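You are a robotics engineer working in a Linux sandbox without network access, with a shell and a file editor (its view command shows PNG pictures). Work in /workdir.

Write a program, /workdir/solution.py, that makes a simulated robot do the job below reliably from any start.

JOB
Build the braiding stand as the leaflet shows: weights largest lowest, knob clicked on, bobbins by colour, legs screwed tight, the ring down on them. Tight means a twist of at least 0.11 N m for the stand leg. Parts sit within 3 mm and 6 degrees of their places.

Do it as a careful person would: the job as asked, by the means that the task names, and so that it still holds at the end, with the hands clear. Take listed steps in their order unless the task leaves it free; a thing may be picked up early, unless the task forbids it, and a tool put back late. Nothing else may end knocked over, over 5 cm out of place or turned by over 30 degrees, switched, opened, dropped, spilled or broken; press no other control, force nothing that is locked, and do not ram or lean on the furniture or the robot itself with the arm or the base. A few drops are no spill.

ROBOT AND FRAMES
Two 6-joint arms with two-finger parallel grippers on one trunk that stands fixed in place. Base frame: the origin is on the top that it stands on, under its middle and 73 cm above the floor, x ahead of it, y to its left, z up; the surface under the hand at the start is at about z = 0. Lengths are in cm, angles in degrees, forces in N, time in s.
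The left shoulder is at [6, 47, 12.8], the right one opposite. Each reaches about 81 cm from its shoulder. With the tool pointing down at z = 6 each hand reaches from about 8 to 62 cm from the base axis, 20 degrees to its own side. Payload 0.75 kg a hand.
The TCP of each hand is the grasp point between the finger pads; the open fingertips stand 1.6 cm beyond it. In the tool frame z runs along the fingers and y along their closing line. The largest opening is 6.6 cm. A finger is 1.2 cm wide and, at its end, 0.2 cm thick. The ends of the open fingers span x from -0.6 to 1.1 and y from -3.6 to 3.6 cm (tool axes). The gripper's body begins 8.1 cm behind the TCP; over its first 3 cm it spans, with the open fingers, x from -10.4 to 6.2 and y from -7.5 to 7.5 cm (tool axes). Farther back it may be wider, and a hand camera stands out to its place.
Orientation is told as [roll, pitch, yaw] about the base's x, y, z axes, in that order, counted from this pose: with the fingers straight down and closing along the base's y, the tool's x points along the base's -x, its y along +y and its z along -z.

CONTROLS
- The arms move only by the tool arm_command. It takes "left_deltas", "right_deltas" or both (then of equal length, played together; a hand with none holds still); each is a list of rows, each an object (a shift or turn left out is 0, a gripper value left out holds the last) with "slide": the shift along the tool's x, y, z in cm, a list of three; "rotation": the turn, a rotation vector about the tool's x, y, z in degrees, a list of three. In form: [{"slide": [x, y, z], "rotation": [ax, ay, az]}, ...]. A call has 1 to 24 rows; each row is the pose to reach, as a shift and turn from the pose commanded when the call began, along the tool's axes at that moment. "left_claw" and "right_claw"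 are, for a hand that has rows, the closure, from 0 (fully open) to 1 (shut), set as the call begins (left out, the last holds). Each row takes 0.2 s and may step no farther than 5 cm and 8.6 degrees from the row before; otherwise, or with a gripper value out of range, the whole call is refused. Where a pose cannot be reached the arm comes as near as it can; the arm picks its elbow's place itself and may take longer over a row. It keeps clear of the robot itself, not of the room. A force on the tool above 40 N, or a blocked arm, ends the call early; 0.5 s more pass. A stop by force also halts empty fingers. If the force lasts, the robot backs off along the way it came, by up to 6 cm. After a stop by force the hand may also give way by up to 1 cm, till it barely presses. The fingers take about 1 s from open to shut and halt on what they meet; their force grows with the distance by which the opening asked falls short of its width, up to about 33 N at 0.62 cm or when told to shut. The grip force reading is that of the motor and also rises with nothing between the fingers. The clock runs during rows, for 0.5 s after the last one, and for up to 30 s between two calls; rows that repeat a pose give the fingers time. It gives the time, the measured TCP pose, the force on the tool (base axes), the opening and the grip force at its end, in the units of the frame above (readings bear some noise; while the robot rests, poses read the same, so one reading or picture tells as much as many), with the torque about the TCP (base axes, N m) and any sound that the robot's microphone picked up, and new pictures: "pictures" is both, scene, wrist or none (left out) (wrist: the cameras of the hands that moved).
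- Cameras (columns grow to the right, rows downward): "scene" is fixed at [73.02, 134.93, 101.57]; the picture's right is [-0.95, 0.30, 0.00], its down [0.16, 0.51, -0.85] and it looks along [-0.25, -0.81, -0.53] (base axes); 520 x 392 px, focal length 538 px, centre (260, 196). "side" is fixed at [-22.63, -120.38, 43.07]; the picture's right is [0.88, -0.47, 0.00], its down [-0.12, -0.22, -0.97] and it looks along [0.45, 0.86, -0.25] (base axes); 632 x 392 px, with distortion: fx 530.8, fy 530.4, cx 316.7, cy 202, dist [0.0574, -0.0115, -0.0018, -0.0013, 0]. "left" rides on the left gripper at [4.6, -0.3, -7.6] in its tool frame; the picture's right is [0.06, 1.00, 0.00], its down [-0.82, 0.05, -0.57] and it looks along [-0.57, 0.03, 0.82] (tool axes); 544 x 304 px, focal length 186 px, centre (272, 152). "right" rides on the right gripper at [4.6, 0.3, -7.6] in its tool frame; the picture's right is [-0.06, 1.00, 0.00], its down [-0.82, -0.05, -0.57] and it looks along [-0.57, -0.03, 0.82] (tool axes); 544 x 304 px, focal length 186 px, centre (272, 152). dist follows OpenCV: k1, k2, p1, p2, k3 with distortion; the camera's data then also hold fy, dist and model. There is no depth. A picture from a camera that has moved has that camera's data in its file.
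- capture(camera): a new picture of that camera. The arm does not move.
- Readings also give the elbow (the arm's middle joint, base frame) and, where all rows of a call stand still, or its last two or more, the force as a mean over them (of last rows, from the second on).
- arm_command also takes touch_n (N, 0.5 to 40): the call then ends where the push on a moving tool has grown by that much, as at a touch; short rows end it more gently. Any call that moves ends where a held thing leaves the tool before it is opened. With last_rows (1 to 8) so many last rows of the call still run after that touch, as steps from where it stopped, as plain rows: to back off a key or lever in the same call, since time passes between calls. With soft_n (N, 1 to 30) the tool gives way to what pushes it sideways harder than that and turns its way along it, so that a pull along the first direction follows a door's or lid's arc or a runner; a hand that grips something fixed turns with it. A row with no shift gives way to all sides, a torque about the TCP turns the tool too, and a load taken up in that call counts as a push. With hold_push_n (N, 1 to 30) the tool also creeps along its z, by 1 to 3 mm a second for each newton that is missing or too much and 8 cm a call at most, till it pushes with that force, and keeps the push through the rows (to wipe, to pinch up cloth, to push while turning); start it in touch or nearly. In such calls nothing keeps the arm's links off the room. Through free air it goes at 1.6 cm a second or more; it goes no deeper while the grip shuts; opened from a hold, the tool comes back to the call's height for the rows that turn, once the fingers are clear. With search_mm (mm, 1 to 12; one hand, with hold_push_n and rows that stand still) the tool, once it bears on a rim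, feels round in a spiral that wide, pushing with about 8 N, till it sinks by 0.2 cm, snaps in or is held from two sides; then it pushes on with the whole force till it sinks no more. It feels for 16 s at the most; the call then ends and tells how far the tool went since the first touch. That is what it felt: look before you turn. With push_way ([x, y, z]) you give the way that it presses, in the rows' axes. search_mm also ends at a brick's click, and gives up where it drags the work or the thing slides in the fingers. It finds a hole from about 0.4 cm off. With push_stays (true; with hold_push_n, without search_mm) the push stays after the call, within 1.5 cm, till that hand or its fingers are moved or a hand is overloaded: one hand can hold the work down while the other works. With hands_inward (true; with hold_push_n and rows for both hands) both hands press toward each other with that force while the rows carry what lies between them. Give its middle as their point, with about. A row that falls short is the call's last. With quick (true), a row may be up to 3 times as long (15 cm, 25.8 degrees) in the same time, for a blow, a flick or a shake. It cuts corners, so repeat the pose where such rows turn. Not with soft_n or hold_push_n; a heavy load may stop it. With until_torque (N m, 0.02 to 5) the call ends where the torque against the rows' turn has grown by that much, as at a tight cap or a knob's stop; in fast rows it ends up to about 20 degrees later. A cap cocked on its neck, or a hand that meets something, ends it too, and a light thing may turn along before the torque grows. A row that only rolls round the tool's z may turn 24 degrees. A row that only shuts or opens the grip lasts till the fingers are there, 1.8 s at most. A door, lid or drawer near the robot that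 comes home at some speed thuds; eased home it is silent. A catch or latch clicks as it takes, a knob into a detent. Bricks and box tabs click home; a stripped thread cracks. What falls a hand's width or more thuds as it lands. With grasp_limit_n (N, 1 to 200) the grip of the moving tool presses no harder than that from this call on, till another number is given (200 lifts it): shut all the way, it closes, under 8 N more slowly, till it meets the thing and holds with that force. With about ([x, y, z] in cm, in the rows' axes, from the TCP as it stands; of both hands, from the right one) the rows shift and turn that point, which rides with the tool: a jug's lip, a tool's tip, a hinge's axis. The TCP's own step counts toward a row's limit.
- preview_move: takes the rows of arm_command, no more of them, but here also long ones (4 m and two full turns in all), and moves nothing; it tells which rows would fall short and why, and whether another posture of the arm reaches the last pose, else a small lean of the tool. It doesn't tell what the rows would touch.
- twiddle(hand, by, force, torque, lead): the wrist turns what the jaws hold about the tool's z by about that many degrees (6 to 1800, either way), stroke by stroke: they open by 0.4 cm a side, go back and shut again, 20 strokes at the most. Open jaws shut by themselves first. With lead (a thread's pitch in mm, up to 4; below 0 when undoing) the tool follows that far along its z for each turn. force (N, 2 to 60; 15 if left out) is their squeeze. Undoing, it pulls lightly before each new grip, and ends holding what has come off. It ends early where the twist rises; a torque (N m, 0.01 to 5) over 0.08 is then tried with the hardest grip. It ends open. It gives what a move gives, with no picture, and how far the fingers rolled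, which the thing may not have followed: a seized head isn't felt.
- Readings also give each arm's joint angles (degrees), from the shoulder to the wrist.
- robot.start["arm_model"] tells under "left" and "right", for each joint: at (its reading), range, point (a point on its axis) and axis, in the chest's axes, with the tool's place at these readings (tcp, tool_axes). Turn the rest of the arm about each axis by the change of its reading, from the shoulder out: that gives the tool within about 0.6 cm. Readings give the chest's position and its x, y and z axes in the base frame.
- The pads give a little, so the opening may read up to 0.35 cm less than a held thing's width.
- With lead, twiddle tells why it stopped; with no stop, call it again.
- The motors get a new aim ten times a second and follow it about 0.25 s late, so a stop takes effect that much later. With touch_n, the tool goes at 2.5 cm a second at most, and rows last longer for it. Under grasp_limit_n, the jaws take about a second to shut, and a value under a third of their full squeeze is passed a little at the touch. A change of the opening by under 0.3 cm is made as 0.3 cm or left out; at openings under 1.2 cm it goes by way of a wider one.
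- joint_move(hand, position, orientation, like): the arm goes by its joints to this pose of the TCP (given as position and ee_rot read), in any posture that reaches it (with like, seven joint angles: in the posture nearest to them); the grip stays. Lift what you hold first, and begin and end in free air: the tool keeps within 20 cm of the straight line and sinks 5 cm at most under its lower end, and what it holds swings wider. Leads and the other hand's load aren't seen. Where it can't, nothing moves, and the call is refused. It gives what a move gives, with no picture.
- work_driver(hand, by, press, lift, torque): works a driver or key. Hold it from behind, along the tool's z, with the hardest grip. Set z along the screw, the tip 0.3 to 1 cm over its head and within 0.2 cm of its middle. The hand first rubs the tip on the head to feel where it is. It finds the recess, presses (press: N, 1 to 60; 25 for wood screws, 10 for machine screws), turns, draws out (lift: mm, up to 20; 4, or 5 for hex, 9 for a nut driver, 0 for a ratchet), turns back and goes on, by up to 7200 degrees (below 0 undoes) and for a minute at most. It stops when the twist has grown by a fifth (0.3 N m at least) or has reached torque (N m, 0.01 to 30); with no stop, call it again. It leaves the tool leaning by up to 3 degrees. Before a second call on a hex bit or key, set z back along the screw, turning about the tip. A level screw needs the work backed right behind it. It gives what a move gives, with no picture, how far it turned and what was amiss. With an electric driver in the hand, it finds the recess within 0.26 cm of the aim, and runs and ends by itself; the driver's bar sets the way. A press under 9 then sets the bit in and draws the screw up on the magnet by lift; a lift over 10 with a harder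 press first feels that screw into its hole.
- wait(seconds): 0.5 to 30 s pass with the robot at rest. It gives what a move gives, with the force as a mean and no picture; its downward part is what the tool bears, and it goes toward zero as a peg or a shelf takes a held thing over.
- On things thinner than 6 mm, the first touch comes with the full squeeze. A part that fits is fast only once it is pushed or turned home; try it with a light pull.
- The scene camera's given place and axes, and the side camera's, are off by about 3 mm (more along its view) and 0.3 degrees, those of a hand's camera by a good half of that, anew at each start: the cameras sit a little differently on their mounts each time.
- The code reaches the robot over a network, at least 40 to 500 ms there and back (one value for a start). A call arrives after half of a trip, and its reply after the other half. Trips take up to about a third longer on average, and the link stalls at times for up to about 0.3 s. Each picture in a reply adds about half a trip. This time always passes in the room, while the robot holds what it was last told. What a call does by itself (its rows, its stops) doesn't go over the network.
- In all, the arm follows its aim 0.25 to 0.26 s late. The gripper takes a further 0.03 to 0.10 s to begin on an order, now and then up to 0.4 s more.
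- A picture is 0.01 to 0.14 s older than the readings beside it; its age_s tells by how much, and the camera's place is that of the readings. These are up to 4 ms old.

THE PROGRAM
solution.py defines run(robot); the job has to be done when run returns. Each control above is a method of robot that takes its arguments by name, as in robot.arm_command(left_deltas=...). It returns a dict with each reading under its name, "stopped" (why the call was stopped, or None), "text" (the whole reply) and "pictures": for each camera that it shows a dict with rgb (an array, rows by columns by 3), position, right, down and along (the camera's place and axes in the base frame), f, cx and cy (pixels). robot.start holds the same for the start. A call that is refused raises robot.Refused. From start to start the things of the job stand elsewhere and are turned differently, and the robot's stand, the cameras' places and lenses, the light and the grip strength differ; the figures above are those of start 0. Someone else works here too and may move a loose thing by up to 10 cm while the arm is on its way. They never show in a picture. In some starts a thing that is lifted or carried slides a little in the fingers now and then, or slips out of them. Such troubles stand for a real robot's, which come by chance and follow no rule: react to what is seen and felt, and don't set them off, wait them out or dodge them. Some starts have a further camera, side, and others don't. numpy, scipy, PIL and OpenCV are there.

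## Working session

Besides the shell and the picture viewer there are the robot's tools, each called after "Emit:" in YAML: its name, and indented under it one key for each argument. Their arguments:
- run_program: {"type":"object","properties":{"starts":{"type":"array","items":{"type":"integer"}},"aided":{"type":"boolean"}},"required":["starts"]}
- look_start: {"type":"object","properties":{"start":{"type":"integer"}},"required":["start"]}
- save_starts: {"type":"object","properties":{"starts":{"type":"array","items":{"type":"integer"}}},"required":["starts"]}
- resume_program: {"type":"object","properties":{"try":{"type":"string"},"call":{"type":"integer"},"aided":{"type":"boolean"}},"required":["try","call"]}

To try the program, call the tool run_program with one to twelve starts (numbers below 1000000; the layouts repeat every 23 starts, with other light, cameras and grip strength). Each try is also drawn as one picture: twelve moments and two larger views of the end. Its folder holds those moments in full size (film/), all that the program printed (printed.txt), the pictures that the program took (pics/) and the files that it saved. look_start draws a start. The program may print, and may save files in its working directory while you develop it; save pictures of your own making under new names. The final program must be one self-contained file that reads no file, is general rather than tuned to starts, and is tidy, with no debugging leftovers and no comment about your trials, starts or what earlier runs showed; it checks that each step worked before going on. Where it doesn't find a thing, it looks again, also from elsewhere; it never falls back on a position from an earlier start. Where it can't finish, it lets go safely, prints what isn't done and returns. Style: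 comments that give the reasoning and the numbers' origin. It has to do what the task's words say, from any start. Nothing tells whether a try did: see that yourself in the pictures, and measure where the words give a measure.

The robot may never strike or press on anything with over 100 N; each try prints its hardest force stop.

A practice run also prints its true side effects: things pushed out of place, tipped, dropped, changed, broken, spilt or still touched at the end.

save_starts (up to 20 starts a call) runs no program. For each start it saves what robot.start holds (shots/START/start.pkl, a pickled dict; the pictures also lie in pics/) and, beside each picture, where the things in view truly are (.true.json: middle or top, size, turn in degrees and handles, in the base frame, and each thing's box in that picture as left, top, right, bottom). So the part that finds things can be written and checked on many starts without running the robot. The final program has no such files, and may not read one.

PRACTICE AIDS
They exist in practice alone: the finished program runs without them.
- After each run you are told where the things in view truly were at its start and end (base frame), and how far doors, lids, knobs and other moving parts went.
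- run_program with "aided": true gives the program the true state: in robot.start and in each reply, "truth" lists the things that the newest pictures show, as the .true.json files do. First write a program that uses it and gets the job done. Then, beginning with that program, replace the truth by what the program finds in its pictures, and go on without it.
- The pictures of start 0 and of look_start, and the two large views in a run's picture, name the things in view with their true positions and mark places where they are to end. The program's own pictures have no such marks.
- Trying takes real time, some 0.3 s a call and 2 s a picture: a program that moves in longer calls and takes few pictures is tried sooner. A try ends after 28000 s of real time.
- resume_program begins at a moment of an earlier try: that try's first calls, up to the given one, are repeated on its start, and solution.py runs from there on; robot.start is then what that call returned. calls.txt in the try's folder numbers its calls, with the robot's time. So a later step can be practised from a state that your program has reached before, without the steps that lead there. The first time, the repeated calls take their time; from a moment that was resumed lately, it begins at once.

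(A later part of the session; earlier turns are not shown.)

View /workdir/view/a.png

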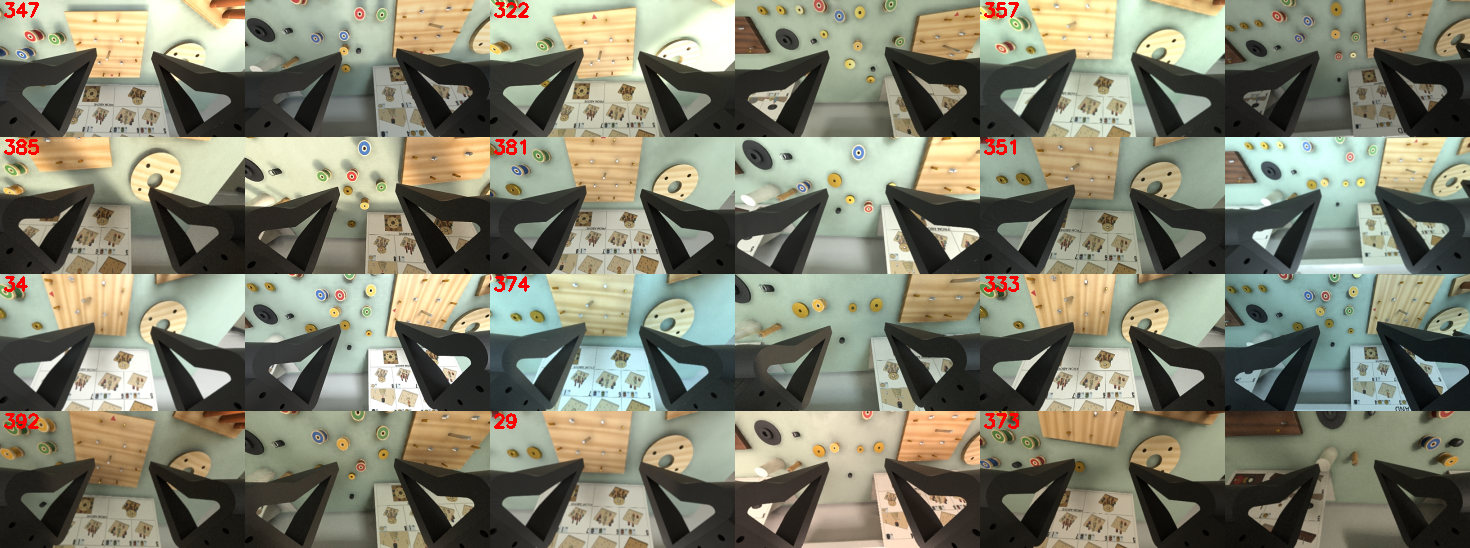

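Emit:
run_program:
  starts: [347,322,357,385,381,351,34,374,333,392,29,373]

```text
start 347: the program ran to its end; ended at 1661 s after 870 calls; force stops 0; side effects: none; picture: runs/051_start347/film.png
truly, at the start (base frame, cm): braiding stand base middle [35.1, -2.4, 4.1], turned 92.0 degrees; largest counterweight middle [5.1, -30.7, 0.6], turned -91.0 degrees; large counterweight middle [51.9, -34.9, 0.6], turned 3.0 degrees; small counterweight middle [15.4, -25.4, 0.6], turned 128.0 degrees; smallest counterweight middle [12.2, -13.6, 0.6], turned -14.0 degrees; braiding bobbin middle [30.5, -25.5, 1.8], turned -58.0 degrees; braiding bobbin middle [25.4, -43.0, 1.8], turned 108.0 degrees; braiding bobbin middle [18.7, -17.0, 1.8], turned -61.0 degrees; braiding bobbin middle [42.1, -33.0, 1.8], turned -110.0 degrees; braiding bobbin middle [36.7, -41.9, 1.8], turned -129.0 degrees; braiding bobbin middle [36.5, -31.7, 1.8], turned 5.0 degrees; braiding bobbin middle [24.3, -35.0, 1.8], turned -55.0 degrees; braiding bobbin middle [31.2, -18.8, 1.8], turned -81.0 degrees; top ring middle [39.7, 24.7, 0.8], turned -92.0 degrees; weight knob middle [43.4, -27.7, 1.1], turned -95.0 degrees; stand leg middle [23.4, 30.7, 8.7], turned -115.0 degrees
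truly, at the end (base frame, cm): braiding stand base middle [34.9, -2.7, 4.1], turned 93.0 degrees; largest counterweight middle [34.9, -2.7, 2.8], turned -119.0 degrees; large counterweight middle [34.9, -2.7, 4.0], turned -24.0 degrees; small counterweight middle [34.9, -2.7, 5.2], turned 133.0 degrees; smallest counterweight middle [34.9, -2.7, 6.4], turned -10.0 degrees; braiding bobbin middle [25.6, -0.1, 4.0], turned -49.0 degrees; braiding bobbin middle [44.2, -5.3, 4.0], turned 176.0 degrees; braiding bobbin middle [43.9, 0.9, 4.0], turned -71.0 degrees; braiding bobbin middle [25.9, -6.3, 4.0], turned -33.0 degrees; braiding bobbin middle [37.5, 6.6, 4.0], turned -80.0 degrees; braiding bobbin middle [32.2, -12.1, 4.0], turned -5.0 degrees; braiding bobbin middle [31.4, 6.3, 4.0], turned -22.0 degrees; braiding bobbin middle [38.5, -11.7, 4.0], turned -110.0 degrees; top ring middle [34.9, -2.7, 16.0], turned -88.0 degrees; weight knob middle [34.9, -2.7, 8.2], turned -108.0 degrees; stand leg middle [39.1, -6.5, 9.5], turned -113.0 degrees

start 322: the program ran to its end; ended at 1707 s after 982 calls; force stops 0; side effects: none; picture: runs/051_start322/film.png
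truly, at the start (base frame, cm): braiding stand base middle [36.2, -2.0, 4.1], turned -83.0 degrees; largest counterweight middle [44.3, -38.5, 0.6], turned -36.0 degrees; large counterweight middle [53.6, -28.7, 0.6], turned -22.0 degrees; small counterweight middle [25.0, -34.1, 0.6], turned -127.0 degrees; smallest counterweight middle [31.5, -47.4, 0.6], turned 113.0 degrees; braiding bobbin middle [42.1, -19.8, 1.8], turned -119.0 degrees; braiding bobbin middle [23.2, -46.2, 1.8], turned -7.0 degrees; braiding bobbin middle [11.7, -11.2, 1.8], turned 109.0 degrees; braiding bobbin middle [35.5, -34.9, 1.8], turned -150.0 degrees; braiding bobbin middle [25.9, -40.5, 1.8], turned 104.0 degrees; braiding bobbin middle [13.2, -22.5, 1.8], turned -109.0 degrees; braiding bobbin middle [23.3, -25.1, 1.8], turned 32.0 degrees; braiding bobbin middle [34.1, -19.7, 1.8], turned -63.0 degrees; top ring middle [39.9, 26.7, 0.8], turned -68.0 degrees; weight knob middle [47.3, -27.9, 1.1], turned -88.0 degrees; stand leg middle [19.1, 31.9, 8.7], turned -105.0 degrees
truly, at the end (base frame, cm): braiding stand base middle [35.8, -1.9, 4.1], turned -82.0 degrees; largest counterweight middle [35.8, -2.0, 2.8], turned 49.0 degrees; large counterweight middle [35.8, -1.9, 4.0], turned -75.0 degrees; small counterweight middle [35.8, -1.9, 5.2], turned -128.0 degrees; smallest counterweight middle [35.8, -1.9, 6.4], turned -180.0 degrees; braiding bobbin middle [45.4, -3.7, 4.0], turned -88.0 degrees; braiding bobbin middle [26.3, -0.1, 4.0], turned 33.0 degrees; braiding bobbin middle [44.4, 2.5, 4.0], turned 150.0 degrees; braiding bobbin middle [27.1, -6.2, 4.0], turned -127.0 degrees; braiding bobbin middle [34.0, -11.5, 4.0], turned 112.0 degrees; braiding bobbin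 middle [37.6, 7.6, 4.0], turned -168.0 degrees; braiding bobbin middle [40.1, -10.6, 4.0], turned 31.0 degrees; braiding bobbin middle [31.4, 6.8, 4.0], turned -45.0 degrees; top ring middle [39.9, 26.7, 0.8], turned -68.0 degrees; weight knob middle [35.8, -1.9, 8.2], turned -20.0 degrees; stand leg middle [40.3, -5.3, 9.5], turned -113.0 degrees
Not done: the ring was not found within reach
Not mounted: ring

start 357: the program ran to its end; ended at 1571 s after 859 calls; force stops 0; side effects: none; picture: runs/051_start357/film.png
truly, at the start (base frame, cm): braiding stand base middle [32.7, -0.4, 4.1], turned -88.0 degrees; largest counterweight middle [7.3, -17.1, 0.6], turned 65.0 degrees; large counterweight middle [23.5, -22.6, 0.6], turned -168.0 degrees; small counterweight middle [43.0, -43.3, 0.6], turned 73.0 degrees; smallest counterweight middle [42.4, -18.1, 0.6], turned 19.0 degrees; braiding bobbin middle [41.2, -25.0, 1.8], turned 116.0 degrees; braiding bobbin middle [22.8, -43.3, 1.8], turned 79.0 degrees; braiding bobbin middle [13.9, -5.6, 1.8], turned 53.0 degrees; braiding bobbin middle [31.4, -24.3, 1.8], turned -43.0 degrees; braiding bobbin middle [31.0, -39.4, 1.8], turned -108.0 degrees; braiding bobbin middle [25.7, -33.3, 1.8], turned -171.0 degrees; braiding bobbin middle [18.9, -37.9, 1.8], turned -1.0 degrees; braiding bobbin middle [33.6, -16.5, 1.8], turned 160.0 degrees; top ring middle [41.1, 28.0, 0.8], turned -75.0 degrees; weight knob middle [57.4, -28.0, 1.1], turned 4.0 degrees; stand leg middle [25.6, 36.7, 8.7], turned -97.0 degrees
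truly, at the end (base frame, cm): braiding stand base middle [32.5, -0.7, 4.1], turned -89.0 degrees; largest counterweight middle [32.4, -0.7, 2.8], turned 68.0 degrees; large counterweight middle [32.5, -0.6, 4.0], turned -121.0 degrees; smallest counterweight middle [32.4, -0.7, 6.4], turned 18.0 degrees; braiding bobbin middle [41.7, -3.6, 4.0], turned 145.0 degrees; braiding bobbin middle [23.2, 2.2, 4.0], turned 162.0 degrees; braiding bobbin middle [41.6, 2.7, 4.0], turned 54.0 degrees; braiding bobbin middle [23.4, -4.0, 4.0], turned -11.0 degrees; braiding bobbin middle [29.6, -9.9, 4.0], turned -95.0 degrees; braiding bobbin middle [35.3, 8.6, 4.0], turned -155.0 degrees; braiding bobbin middle [35.8, -9.8, 4.0], turned 23.0 degrees; braiding bobbin middle [29.2, 8.5, 4.0], turned 175.0 degrees; top ring middle [32.4, -0.6, 16.0], turned -178.0 degrees; weight knob middle [32.5, -0.7, 8.2], turned -50.0 degrees; stand leg middle [36.6, -4.6, 9.5], turned -96.0 degrees; stand leg middle [28.6, -4.8, 9.5], turned -95.0 degrees

start 385: the program ran to its end; ended at 1368 s after 805 calls; force stops 0; side effects: none; picture: runs/051_start385/film.png
truly, at the start (base frame, cm): braiding stand base middle [26.4, 5.1, 4.1], turned -84.0 degrees; largest counterweight middle [8.9, -26.1, 0.6], turned 110.0 degrees; large counterweight middle [59.7, -25.0, 0.6], turned 150.0 degrees; small counterweight middle [41.1, -23.9, 0.6], turned 81.0 degrees; smallest counterweight middle [8.6, -9.3, 0.6], turned 102.0 degrees; braiding bobbin middle [35.1, -21.0, 1.8], turned -95.0 degrees; braiding bobbin middle [19.5, -36.3, 1.8], turned 148.0 degrees; braiding bobbin middle [17.5, -14.4, 1.8], turned 149.0 degrees; braiding bobbin middle [46.2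, -17.7, 1.8], turned 137.0 degrees; braiding bobbin middle [46.8, -43.1, 1.8], turned -30.0 degrees; braiding bobbin middle [28.2, -16.9, 1.8], turned -118.0 degrees; braiding bobbin middle [35.1, -30.3, 1.8], turned -147.0 degrees; braiding bobbin middle [38.7, -11.9, 1.8], turned -78.0 degrees; top ring middle [40.4, 32.0, 0.8], turned -99.0 degrees; weight knob middle [50.2, -31.7, 1.1], turned 179.0 degrees; stand leg middle [25.9, 40.8, 8.7], turned -92.0 degrees
truly, at the end (base frame, cm): braiding stand base middle [26.7, 5.2, 4.1], turned -82.0 degrees; largest counterweight middle [26.6, 5.2, 2.8], turned 115.0 degrees; large counterweight middle [26.7, 5.2, 4.0], turned -157.0 degrees; small counterweight middle [26.7, 5.2, 5.2], turned 176.0 degrees; smallest counterweight middle [26.6, 5.2, 6.4], turned 109.0 degrees; braiding bobbin middle [36.1, 3.4, 4.0], turned -90.0 degrees; braiding bobbin middle [17.1, 6.9, 4.0], turned 153.0 degrees; braiding bobbin middle [35.3, 9.6, 4.0], turned 171.0 degrees; braiding bobbin middle [18.0, 0.8, 4.0], turned 150.0 degrees; braiding bobbin middle [24.8, -4.4, 4.0], turned -28.0 degrees; braiding bobbin middle [28.4, 14.8, 4.0], turned -106.0 degrees; braiding bobbin middle [31.0, -3.5, 4.0], turned -110.0 degrees; braiding bobbin middle [22.3, 13.8, 4.0], turned -28.0 degrees; top ring middle [26.6, 5.1, 16.0], turned -172.0 degrees; weight knob middle [26.7, 5.2, 8.2], turned -119.0 degrees; stand leg middle [22.1, 8.6, 9.5], turned -145.0 degrees

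start 381: the program ran to its end; ended at 1650 s after 858 calls; force stops 0; side effects: none; picture: runs/051_start381/film.png
truly, at the start (base frame, cm): braiding stand base middle [35.2, 9.2, 4.1], turned -89.0 degrees; largest counterweight middle [41.7, -28.7, 0.6], turned -106.0 degrees; large counterweight middle [6.6, -23.6, 0.6], turned 114.0 degrees; small counterweight middle [49.2, -24.0, 0.6], turned -118.0 degrees; smallest counterweight middle [44.4, -9.5, 0.6], turned -161.0 degrees; braiding bobbin middle [51.6, -17.0, 1.8], turned 17.0 degrees; braiding bobbin middle [13.7, -29.6, 1.8], turned -26.0 degrees; braiding bobbin middle [11.2, 2.8, 1.8], turned -12.0 degrees; braiding bobbin middle [28.1, -27.6, 1.8], turned 82.0 degrees; braiding bobbin middle [43.2, -39.6, 1.8], turned -170.0 degrees; braiding bobbin middle [34.0, -20.0, 1.8], turned 46.0 degrees; braiding bobbin middle [12.4, -17.3, 1.8], turned -86.0 degrees; braiding bobbin middle [29.8, -10.8, 1.8], turned 29.0 degrees; top ring middle [40.4, 36.0, 0.8], turned -83.0 degrees; weight knob middle [54.5, -29.7, 1.1], turned -100.0 degrees; stand leg middle [10.7, 32.8, 8.7], turned -74.0 degrees
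truly, at the end (base frame, cm): braiding stand base middle [35.3, 9.0, 4.1], turned -89.0 degrees; largest counterweight middle [35.2, 9.1, 2.8], turned -106.0 degrees; large counterweight middle [35.2, 9.1, 4.0], turned 40.0 degrees; small counterweight middle [35.2, 9.1, 5.2], turned -104.0 degrees; smallest counterweight middle [35.2, 9.1, 6.4], turned -146.0 degrees; braiding bobbin middle [44.5, 6.1, 4.0], turned 38.0 degrees; braiding bobbin middle [26.0, 12.1, 4.0], turned -110.0 degrees; braiding bobbin middle [44.4, 12.2, 4.0], turned 67.0 degrees; braiding bobbin middle [26.1, 5.9, 4.0], turned 98.0 degrees; braiding bobbin middle [38.2, 18.3, 4.0], turned -127.0 degrees; braiding bobbin middle [32.2, -0.2, 4.0], turned 31.0 degrees; braiding bobbin middle [38.4, -0.1, 4.0], turned -97.0 degrees; braiding bobbin middle [32.1, 18.2, 4.0], turned 47.0 degrees; top ring middle [35.3, 9.0, 16.0], turned -90.0 degrees; weight knob middle [35.3, 9.0, 8.2], turned -54.0 degrees; stand leg middle [39.2, 13.1, 9.5], turned -93.0 degrees

start 351: the program ran to its end; ended at 1580 s after 818 calls; force stops 0; side effects: none; picture: runs/051_start351/film.png
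truly, at the start (base frame, cm): braiding stand base middle [34.0, -1.0, 4.1], turned -90.0 degrees; largest counterweight middle [40.3, -45.5, 0.6], turned 36.0 degrees; large counterweight middle [39.6, -20.9, 0.6], turned -101.0 degrees; small counterweight middle [8.1, -7.7, 0.6], turned -25.0 degrees; smallest counterweight middle [40.1, -28.5, 0.6], turned 21.0 degrees; braiding bobbin middle [28.4, -26.4, 1.8], turned 11.0 degrees; braiding bobbin middle [15.0, -31.9, 1.8], turned 100.0 degrees; braiding bobbin middle [15.7, -8.5, 1.8], turned 86.0 degrees; braiding bobbin middle [38.7, -38.3, 1.8], turned 98.0 degrees; braiding bobbin middle [24.7, -42.5, 1.8], turned 60.0 degrees; braiding bobbin middle [19.7, -17.6, 1.8], turned 4.0 degrees; braiding bobbin middle [22.3, -30.0, 1.8], turned 67.0 degrees; braiding bobbin middle [26.4, -17.6, 1.8], turned 149.0 degrees; top ring middle [40.5, 24.4, 0.8], turned -75.0 degrees; weight knob middle [52.3, -33.6, 1.1], turned 116.0 degrees; stand leg middle [20.7, 37.6, 8.7], turned -74.0 degrees
truly, at the end (base frame, cm): braiding stand base middle [33.8, -1.2, 4.1], turned -91.0 degrees; largest counterweight middle [33.7, -1.2, 2.8], turned 46.0 degrees; large counterweight middle [33.7, -1.2, 4.0], turned -69.0 degrees; small counterweight middle [33.7, -1.2, 5.2], turned 35.0 degrees; smallest counterweight middle [33.8, -1.2, 6.4], turned 49.0 degrees; braiding bobbin middle [42.9, -4.4, 4.0], turned 38.0 degrees; braiding bobbin middle [24.6, 2.0, 4.0], turned 99.0 degrees; braiding bobbin middle [43.0, 1.8, 4.0], turned 111.0 degrees; braiding bobbin middle [24.5, -4.2, 4.0], turned 156.0 degrees; braiding bobbin middle [30.5, -10.4, 4.0], turned 51.0 degrees; braiding bobbin middle [37.0, 8.0, 4.0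], turned 77.0 degrees; braiding bobbin middle [30.8, 8.1, 4.0], turned 81.0 degrees; braiding bobbin middle [36.8, -10.4, 4.0], turned 156.0 degrees; top ring middle [33.7, -1.2, 16.0], turned 180.0 degrees; weight knob middle [33.8, -1.2, 8.2], turned 165.0 degrees; stand leg middle [37.7, -5.3, 9.5], turned -105.0 degrees

start 34: the program ran to its end; ended at 2341 s after 1167 calls; force stops 0; side effects: none; picture: runs/051_start34/film.png
truly, at the start (base frame, cm): braiding stand base middle [33.2, -0.1, 4.1], turned -3.0 degrees; largest counterweight middle [40.2, -45.9, 0.6], turned 83.0 degrees; large counterweight middle [38.6, -30.3, 0.6], turned 19.0 degrees; small counterweight middle [20.2, -17.7, 0.6], turned -89.0 degrees; smallest counterweight middle [42.8, -20.1, 0.6], turned -76.0 degrees; braiding bobbin middle [27.1, -29.3, 1.8], turned -100.0 degrees; braiding bobbin middle [20.1, -42.1, 1.8], turned -52.0 degrees; braiding bobbin middle [26.0, -19.1, 1.8], turned -142.0 degrees; braiding bobbin middle [32.5, -32.5, 1.8], turned -87.0 degrees; braiding bobbin middle [26.8, -35.7, 1.8], turned -154.0 degrees; braiding bobbin middle [8.3, -22.9, 1.8], turned -45.0 degrees; braiding bobbin middle [21.3, -25.4, 1.8], turned 87.0 degrees; braiding bobbin middle [32.6, -20.6, 1.8], turned -55.0 degrees; top ring middle [41.0, 24.0, 0.8], turned -70.0 degrees; weight knob middle [50.7, -30.3, 1.1], turned -151.0 degrees; stand leg middle [21.0, 36.0, 8.7], turned -74.0 degrees
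truly, at the end (base frame, cm): braiding stand base middle [33.1, -0.2, 4.1], turned -4.0 degrees; largest counterweight middle [33.1, -0.2, 2.8], turned 169.0 degrees; large counterweight middle [33.1, -0.2, 4.0], turned 54.0 degrees; small counterweight middle [33.1, -0.2, 5.2], turned -32.0 degrees; smallest counterweight middle [33.1, -0.2, 6.4], turned -65.0 degrees; braiding bobbin middle [36.9, 8.8, 4.0], turned -72.0 degrees; braiding bobbin middle [29.4, -9.1, 4.0], turned 168.0 degrees; braiding bobbin middle [30.6, 9.2, 4.0], turned -100.0 degrees; braiding bobbin middle [35.5, -9.6, 4.0], turned -30.0 degrees; braiding bobbin middle [42.0, -3.9, 4.0], turned -136.0 degrees; braiding bobbin middle [24.1, 3.5, 4.0], turned -78.0 degrees; braiding bobbin middle [23.7, -2.6, 4.0], turned 93.0 degrees; braiding bobbin middle [42.5, 2.3, 4.0], turned -48.0 degrees; top ring middle [33.1, -0.2, 16.0], turned 176.0 degrees; weight knob middle [33.1, -0.2, 8.2], turned -127.0 degrees; stand leg middle [36.8, -4.4, 9.5], turned -106.0 degrees
Mishap: the right arm was stopped: stopped in row 1 (right hand): the held thing left the tool; the commanded pose is now the measured one
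Mishap: the knob does not go onto its peg
Mishap: the knob does not go onto its peg
Mishap: the red bobbin sits askew in the fingers
Mishap: the red bobbin sits askew in the fingers
Mishap: the base is not where it was

start 374: the program ran to its end; ended at 1644 s after 941 calls; force stops 0; side effects: none; picture: runs/051_start374/film.png
truly, at the start (base frame, cm): braiding stand base middle [34.0, -1.0, 4.1], turned -90.0 degrees; largest counterweight middle [40.3, -45.5, 0.6], turned 36.0 degrees; large counterweight middle [39.6, -20.9, 0.6], turned -101.0 degrees; small counterweight middle [8.1, -7.7, 0.6], turned -25.0 degrees; smallest counterweight middle [40.1, -28.5, 0.6], turned 21.0 degrees; braiding bobbin middle [28.4, -26.4, 1.8], turned 11.0 degrees; braiding bobbin middle [15.0, -31.9, 1.8], turned 100.0 degrees; braiding bobbin middle [15.7, -8.5, 1.8], turned 86.0 degrees; braiding bobbin middle [38.7, -38.3, 1.8], turned 98.0 degrees; braiding bobbin middle [24.7, -42.5, 1.8], turned 60.0 degrees; braiding bobbin middle [19.7, -17.6, 1.8], turned 4.0 degrees; braiding bobbin middle [22.3, -30.0, 1.8], turned 67.0 degrees; braiding bobbin middle [26.4, -17.6, 1.8], turned 149.0 degrees; top ring middle [40.5, 24.4, 0.8], turned -75.0 degrees; weight knob middle [52.3, -33.6, 1.1], turned 116.0 degrees; stand leg middle [20.7, 37.6, 8.7], turned -74.0 degrees
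truly, at the end (base frame, cm): braiding stand base middle [33.6, -1.7, 4.1], turned -91.0 degrees; largest counterweight middle [33.6, -1.7, 2.8], turned 48.0 degrees; large counterweight middle [33.6, -1.6, 4.0], turned -69.0 degrees; small counterweight middle [33.6, -1.7, 5.2], turned 34.0 degrees; smallest counterweight middle [33.6, -1.7, 6.4], turned 48.0 degrees; braiding bobbin middle [42.7, -4.9, 4.0], turned 36.0 degrees; braiding bobbin middle [24.4, 1.6, 4.0], turned 95.0 degrees; braiding bobbin middle [42.9, 1.3, 4.0], turned 112.0 degrees; braiding bobbin middle [24.3, -4.6, 4.0], turned 141.0 degrees; braiding bobbin middle [30.3, -10.8, 4.0], turned 50.0 degrees; braiding bobbin middle [36.9, 7.4, 4.0], turned -39.0 degrees; braiding bobbin middle [30.7, 7.6, 4.0], turned 95.0 degrees; braiding bobbin middle [36.5, -10.9, 4.0], turned 172.0 degrees; top ring middle [33.7, -1.7, 16.0], turned 179.0 degrees; weight knob middle [33.6, -1.7, 8.2], turned 162.0 degrees; stand leg middle [37.5, -5.7, 9.5], turned -115.0 degrees
Mishap: the green bobbin sits askew in the fingers
Mishap: the green bobbin sits askew in the fingers
Mishap: the left arm was stopped: stopped in row 5 (left hand): the held thing left the tool; the commanded pose is now the measured one

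start 333: the program ran to its end; ended at 1617 s after 864 calls; force stops 0; side effects: none; picture: runs/051_start333/film.png
truly, at the start (base frame, cm): braiding stand base middle [33.2, -0.1, 4.1], turned -3.0 degrees; largest counterweight middle [40.2, -45.9, 0.6], turned 83.0 degrees; large counterweight middle [38.6, -30.3, 0.6], turned 19.0 degrees; small counterweight middle [20.2, -17.7, 0.6], turned -89.0 degrees; smallest counterweight middle [42.8, -20.1, 0.6], turned -76.0 degrees; braiding bobbin middle [27.1, -29.3, 1.8], turned -100.0 degrees; braiding bobbin middle [20.1, -42.1, 1.8], turned -52.0 degrees; braiding bobbin middle [26.0, -19.1, 1.8], turned -142.0 degrees; braiding bobbin middle [32.5, -32.5, 1.8], turned -87.0 degrees; braiding bobbin middle [26.8, -35.7, 1.8], turned -154.0 degrees; braiding bobbin middle [8.3, -22.9, 1.8], turned -45.0 degrees; braiding bobbin middle [21.3, -25.4, 1.8], turned 87.0 degrees; braiding bobbin middle [32.6, -20.6, 1.8], turned -55.0 degrees; top ring middle [41.0, 24.0, 0.8], turned -70.0 degrees; weight knob middle [50.7, -30.3, 1.1], turned -151.0 degrees; stand leg middle [21.0, 36.0, 8.7], turned -74.0 degrees
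truly, at the end (base frame, cm): braiding stand base middle [32.7, -0.4, 4.1], turned -3.0 degrees; largest counterweight middle [32.6, -0.4, 2.8], turned 164.0 degrees; large counterweight middle [32.6, -0.4, 4.0], turned 89.0 degrees; small counterweight middle [32.7, -0.3, 5.2], turned -18.0 degrees; smallest counterweight middle [32.7, -0.3, 6.4], turned -63.0 degrees; braiding bobbin middle [36.3, 8.7, 4.0], turned -87.0 degrees; braiding bobbin middle [29.1, -9.4, 4.0], turned -174.0 degrees; braiding bobbin middle [30.1, 9.0, 4.0], turned -85.0 degrees; braiding bobbin middle [35.2, -9.8, 4.0], turned -28.0 degrees; braiding bobbin middle [41.7, -4.0, 4.0], turned -127.0 degrees; braiding bobbin middle [23.7, 3.2, 4.0], turned -77.0 degrees; braiding bobbin middle [23.3, -3.0, 4.0], turned 93.0 degrees; braiding bobbin middle [42.1, 2.2, 4.0], turned -59.0 degrees; top ring middle [32.7, -0.4, 16.0], turned 177.0 degrees; weight knob middle [32.7, -0.4, 8.2], turned -109.0 degrees; stand leg middle [36.5, -4.6, 9.5], turned -91.0 degrees

start 392: the program ran to its end; ended at 1620 s after 880 calls; force stops 0; side effects: none; picture: runs/051_start392/film.png
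truly, at the start (base frame, cm): braiding stand base middle [32.8, -0.6, 4.1], turned -93.0 degrees; largest counterweight middle [44.3, -42.6, 0.6], turned -160.0 degrees; large counterweight middle [13.1, -27.7, 0.6], turned 28.0 degrees; small counterweight middle [38.6, -19.0, 0.6], turned 79.0 degrees; smallest counterweight middle [47.3, -31.1, 0.6], turned 140.0 degrees; braiding bobbin middle [41.9, -26.9, 1.8], turned -81.0 degrees; braiding bobbin middle [25.3, -43.6, 1.8], turned 114.0 degrees; braiding bobbin middle [25.7, -18.6, 1.8], turned -17.0 degrees; braiding bobbin middle [34.3, -31.7, 1.8], turned -115.0 degrees; braiding bobbin middle [32.3, -38.0, 1.8], turned 38.0 degrees; braiding bobbin middle [16.1, -21.1, 1.8], turned -99.0 degrees; braiding bobbin middle [27.2, -26.5, 1.8], turned -75.0 degrees; braiding bobbin middle [31.8, -20.1, 1.8], turned 72.0 degrees; top ring middle [37.0, 28.4, 0.8], turned -105.0 degrees; weight knob middle [59.1, -32.8, 1.1], turned 48.0 degrees; stand leg middle [20.6, 35.6, 8.7], turned -100.0 degrees
truly, at the end (base frame, cm): braiding stand base middle [32.3, -1.4, 4.1], turned -93.0 degrees; largest counterweight middle [32.2, -1.4, 2.8], turned -86.0 degrees; large counterweight middle [32.3, -1.4, 4.0], turned 26.0 degrees; small counterweight middle [32.3, -1.4, 5.2], turned 106.0 degrees; smallest counterweight middle [32.2, -1.4, 6.4], turned -146.0 degrees; braiding bobbin middle [41.4, -4.9, 4.0], turned -57.0 degrees; braiding bobbin middle [23.3, 2.1, 4.0], turned 125.0 degrees; braiding bobbin middle [22.9, -4.1, 4.0], turned 50.0 degrees; braiding bobbin middle [41.6, 1.2, 4.0], turned -116.0 degrees; braiding bobbin middle [28.7, -10.5, 4.0], turned 50.0 degrees; braiding bobbin middle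 [35.9, 7.6, 4.0], turned -102.0 degrees; braiding bobbin middle [29.7, 7.9, 4.0], turned -39.0 degrees; braiding bobbin middle [34.9, -10.7, 4.0], turned 81.0 degrees; top ring middle [32.3, -1.5, 16.0], turned -93.0 degrees; weight knob middle [32.3, -1.4, 8.2], turned -47.0 degrees; stand leg middle [36.1, -5.6, 9.5], turned -127.0 degrees

start 29: the program ran to its end; ended at 1797 s after 840 calls; force stops 0; side effects: none; picture: runs/051_start29/film.png
truly, at the start (base frame, cm): braiding stand base middle [34.0, -1.0, 4.1], turned -90.0 degrees; largest counterweight middle [40.3, -45.5, 0.6], turned 36.0 degrees; large counterweight middle [39.6, -20.9, 0.6], turned -101.0 degrees; small counterweight middle [8.1, -7.7, 0.6], turned -25.0 degrees; smallest counterweight middle [40.1, -28.5, 0.6], turned 21.0 degrees; braiding bobbin middle [28.4, -26.4, 1.8], turned 11.0 degrees; braiding bobbin middle [15.0, -31.9, 1.8], turned 100.0 degrees; braiding bobbin middle [15.7, -8.5, 1.8], turned 86.0 degrees; braiding bobbin middle [38.7, -38.3, 1.8], turned 98.0 degrees; braiding bobbin middle [24.7, -42.5, 1.8], turned 60.0 degrees; braiding bobbin middle [19.7, -17.6, 1.8], turned 4.0 degrees; braiding bobbin middle [22.3, -30.0, 1.8], turned 67.0 degrees; braiding bobbin middle [26.4, -17.6, 1.8], turned 149.0 degrees; top ring middle [40.5, 24.4, 0.8], turned -75.0 degrees; weight knob middle [52.3, -33.6, 1.1], turned 116.0 degrees; stand leg middle [20.7, 37.6, 8.7], turned -74.0 degrees
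truly, at the end (base frame, cm): braiding stand base middle [33.7, -1.4, 4.1], turned -90.0 degrees; largest counterweight middle [33.6, -1.4, 2.8], turned 49.0 degrees; large counterweight middle [33.6, -1.4, 4.0], turned -71.0 degrees; small counterweight middle [33.6, -1.4, 5.2], turned 34.0 degrees; smallest counterweight middle [33.7, -1.4, 6.4], turned 49.0 degrees; braiding bobbin middle [42.8, -4.6, 4.0], turned 28.0 degrees; braiding bobbin middle [24.5, 1.7, 4.0], turned 99.0 degrees; braiding bobbin middle [42.9, 1.7, 4.0], turned 112.0 degrees; braiding bobbin middle [24.5, -4.5, 4.0], turned 156.0 degrees; braiding bobbin middle [30.5, -10.6, 4.0], turned 74.0 degrees; braiding bobbin middle [36.8, 7.8, 4.0], turned -53.0 degrees; braiding bobbin middle [30.6, 7.8, 4.0], turned 81.0 degrees; braiding bobbin middle [36.7, -10.7, 4.0], turned 157.0 degrees; top ring middle [33.7, -1.4, 16.0], turned 180.0 degrees; stand leg middle [37.6, -5.4, 9.5], turned -154.0 degrees; stand leg middle [29.6, -5.4, 9.5], turned -90.0 degrees

start 373: the program ran to its end; ended at 1581 s after 845 calls; force stops 0; side effects: none; picture: runs/051_start373/film.png
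truly, at the start (base frame, cm): braiding stand base middle [20.4, 8.6, 4.1], turned -3.0 degrees; largest counterweight middle [8.8, -16.9, 0.6], turned -161.0 degrees; large counterweight middle [40.7, 6.6, 0.6], turned -98.0 degrees; small counterweight middle [11.1, -30.9, 0.6], turned -91.0 degrees; smallest counterweight middle [62.9, -17.0, 0.6], turned 141.0 degrees; braiding bobbin middle [39.4, -7.4, 1.8], turned -91.0 degrees; braiding bobbin middle [34.2, -25.9, 1.8], turned 74.0 degrees; braiding bobbin middle [26.1, -11.6, 1.8], turned -111.0 degrees; braiding bobbin middle [46.7, -17.1, 1.8], turned -78.0 degrees; braiding bobbin middle [41.5, -25.0, 1.8], turned 179.0 degrees; braiding bobbin middle [19.3, -9.9, 1.8], turned -149.0 degrees; braiding bobbin middle [32.0, -15.3, 1.8], turned 160.0 degrees; braiding bobbin middle [33.1, -7.6, 1.8], turned -98.0 degrees; top ring middle [36.0, 32.9, 0.8], turned -82.0 degrees; weight knob middle [41.9, -16.8, 1.1], turned -86.0 degrees; stand leg middle [21.2, 41.8, 8.7], turned -94.0 degrees
truly, at the end (base frame, cm): braiding stand base middle [20.3, 8.5, 4.1], turned -1.0 degrees; largest counterweight middle [20.3, 8.6, 2.8], turned -163.0 degrees; large counterweight middle [20.3, 8.6, 4.0], turned -127.0 degrees; small counterweight middle [20.3, 8.5, 5.2], turned 149.0 degrees; braiding bobbin middle [23.5, 17.7, 4.0], turned 170.0 degrees; braiding bobbin middle [16.9, -0.6, 4.0], turned 74.0 degrees; braiding bobbin middle [17.4, 17.8, 4.0], turned -69.0 degrees; braiding bobbin middle [23.1, -0.7, 4.0], turned -64.0 degrees; braiding bobbin middle [29.4, 5.2, 4.0], turned -130.0 degrees; braiding bobbin middle [11.2, 11.9, 4.0], turned -144.0 degrees; braiding bobbin middle [11.0, 5.7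, 4.0], turned -143.0 degrees; braiding bobbin middle [29.5, 11.5, 4.0], turned -98.0 degrees; top ring middle [20.3, 8.5, 16.0], turned -91.0 degrees; weight knob middle [20.3, 8.5, 8.2], turned -11.0 degrees; stand leg middle [16.4, 12.6, 9.5], turned -175.0 degrees; stand leg middle [24.4, 12.4, 9.5], turned -80.0 degrees
```

```bash
cd /workdir && tail -40 runs/051_start322/printed.txt | cut -c1-200; ls runs/051_start322 | tail -30
```

```text
Not done: the ring was not found within reach
Not mounted: ring
s0433_load.jpg
s0440_pre.jpg
s0450_load.jpg
s0452_load.jpg
s0464_load.jpg
s0471_pre.jpg
s0480_load.jpg
s0482_load.jpg
s0498_load.jpg
s0509_load.jpg
s0563_pre.jpg
s0572_load.jpg
s0574_load.jpg
s0584_load.jpg
s0639_pre.jpg
s0648_load.jpg
s0650_load.jpg
s0667_load.jpg
s0719_pre.jpg
s0728_load.jpg
s0730_load.jpg
s0742_load.jpg
s0800_pre.jpg
s0821_world.jpg
s0825_pre.jpg
s0858_world.jpg
s0862_pre.jpg
s0919_world.jpg
s0981_world.jpg
solution.py
```

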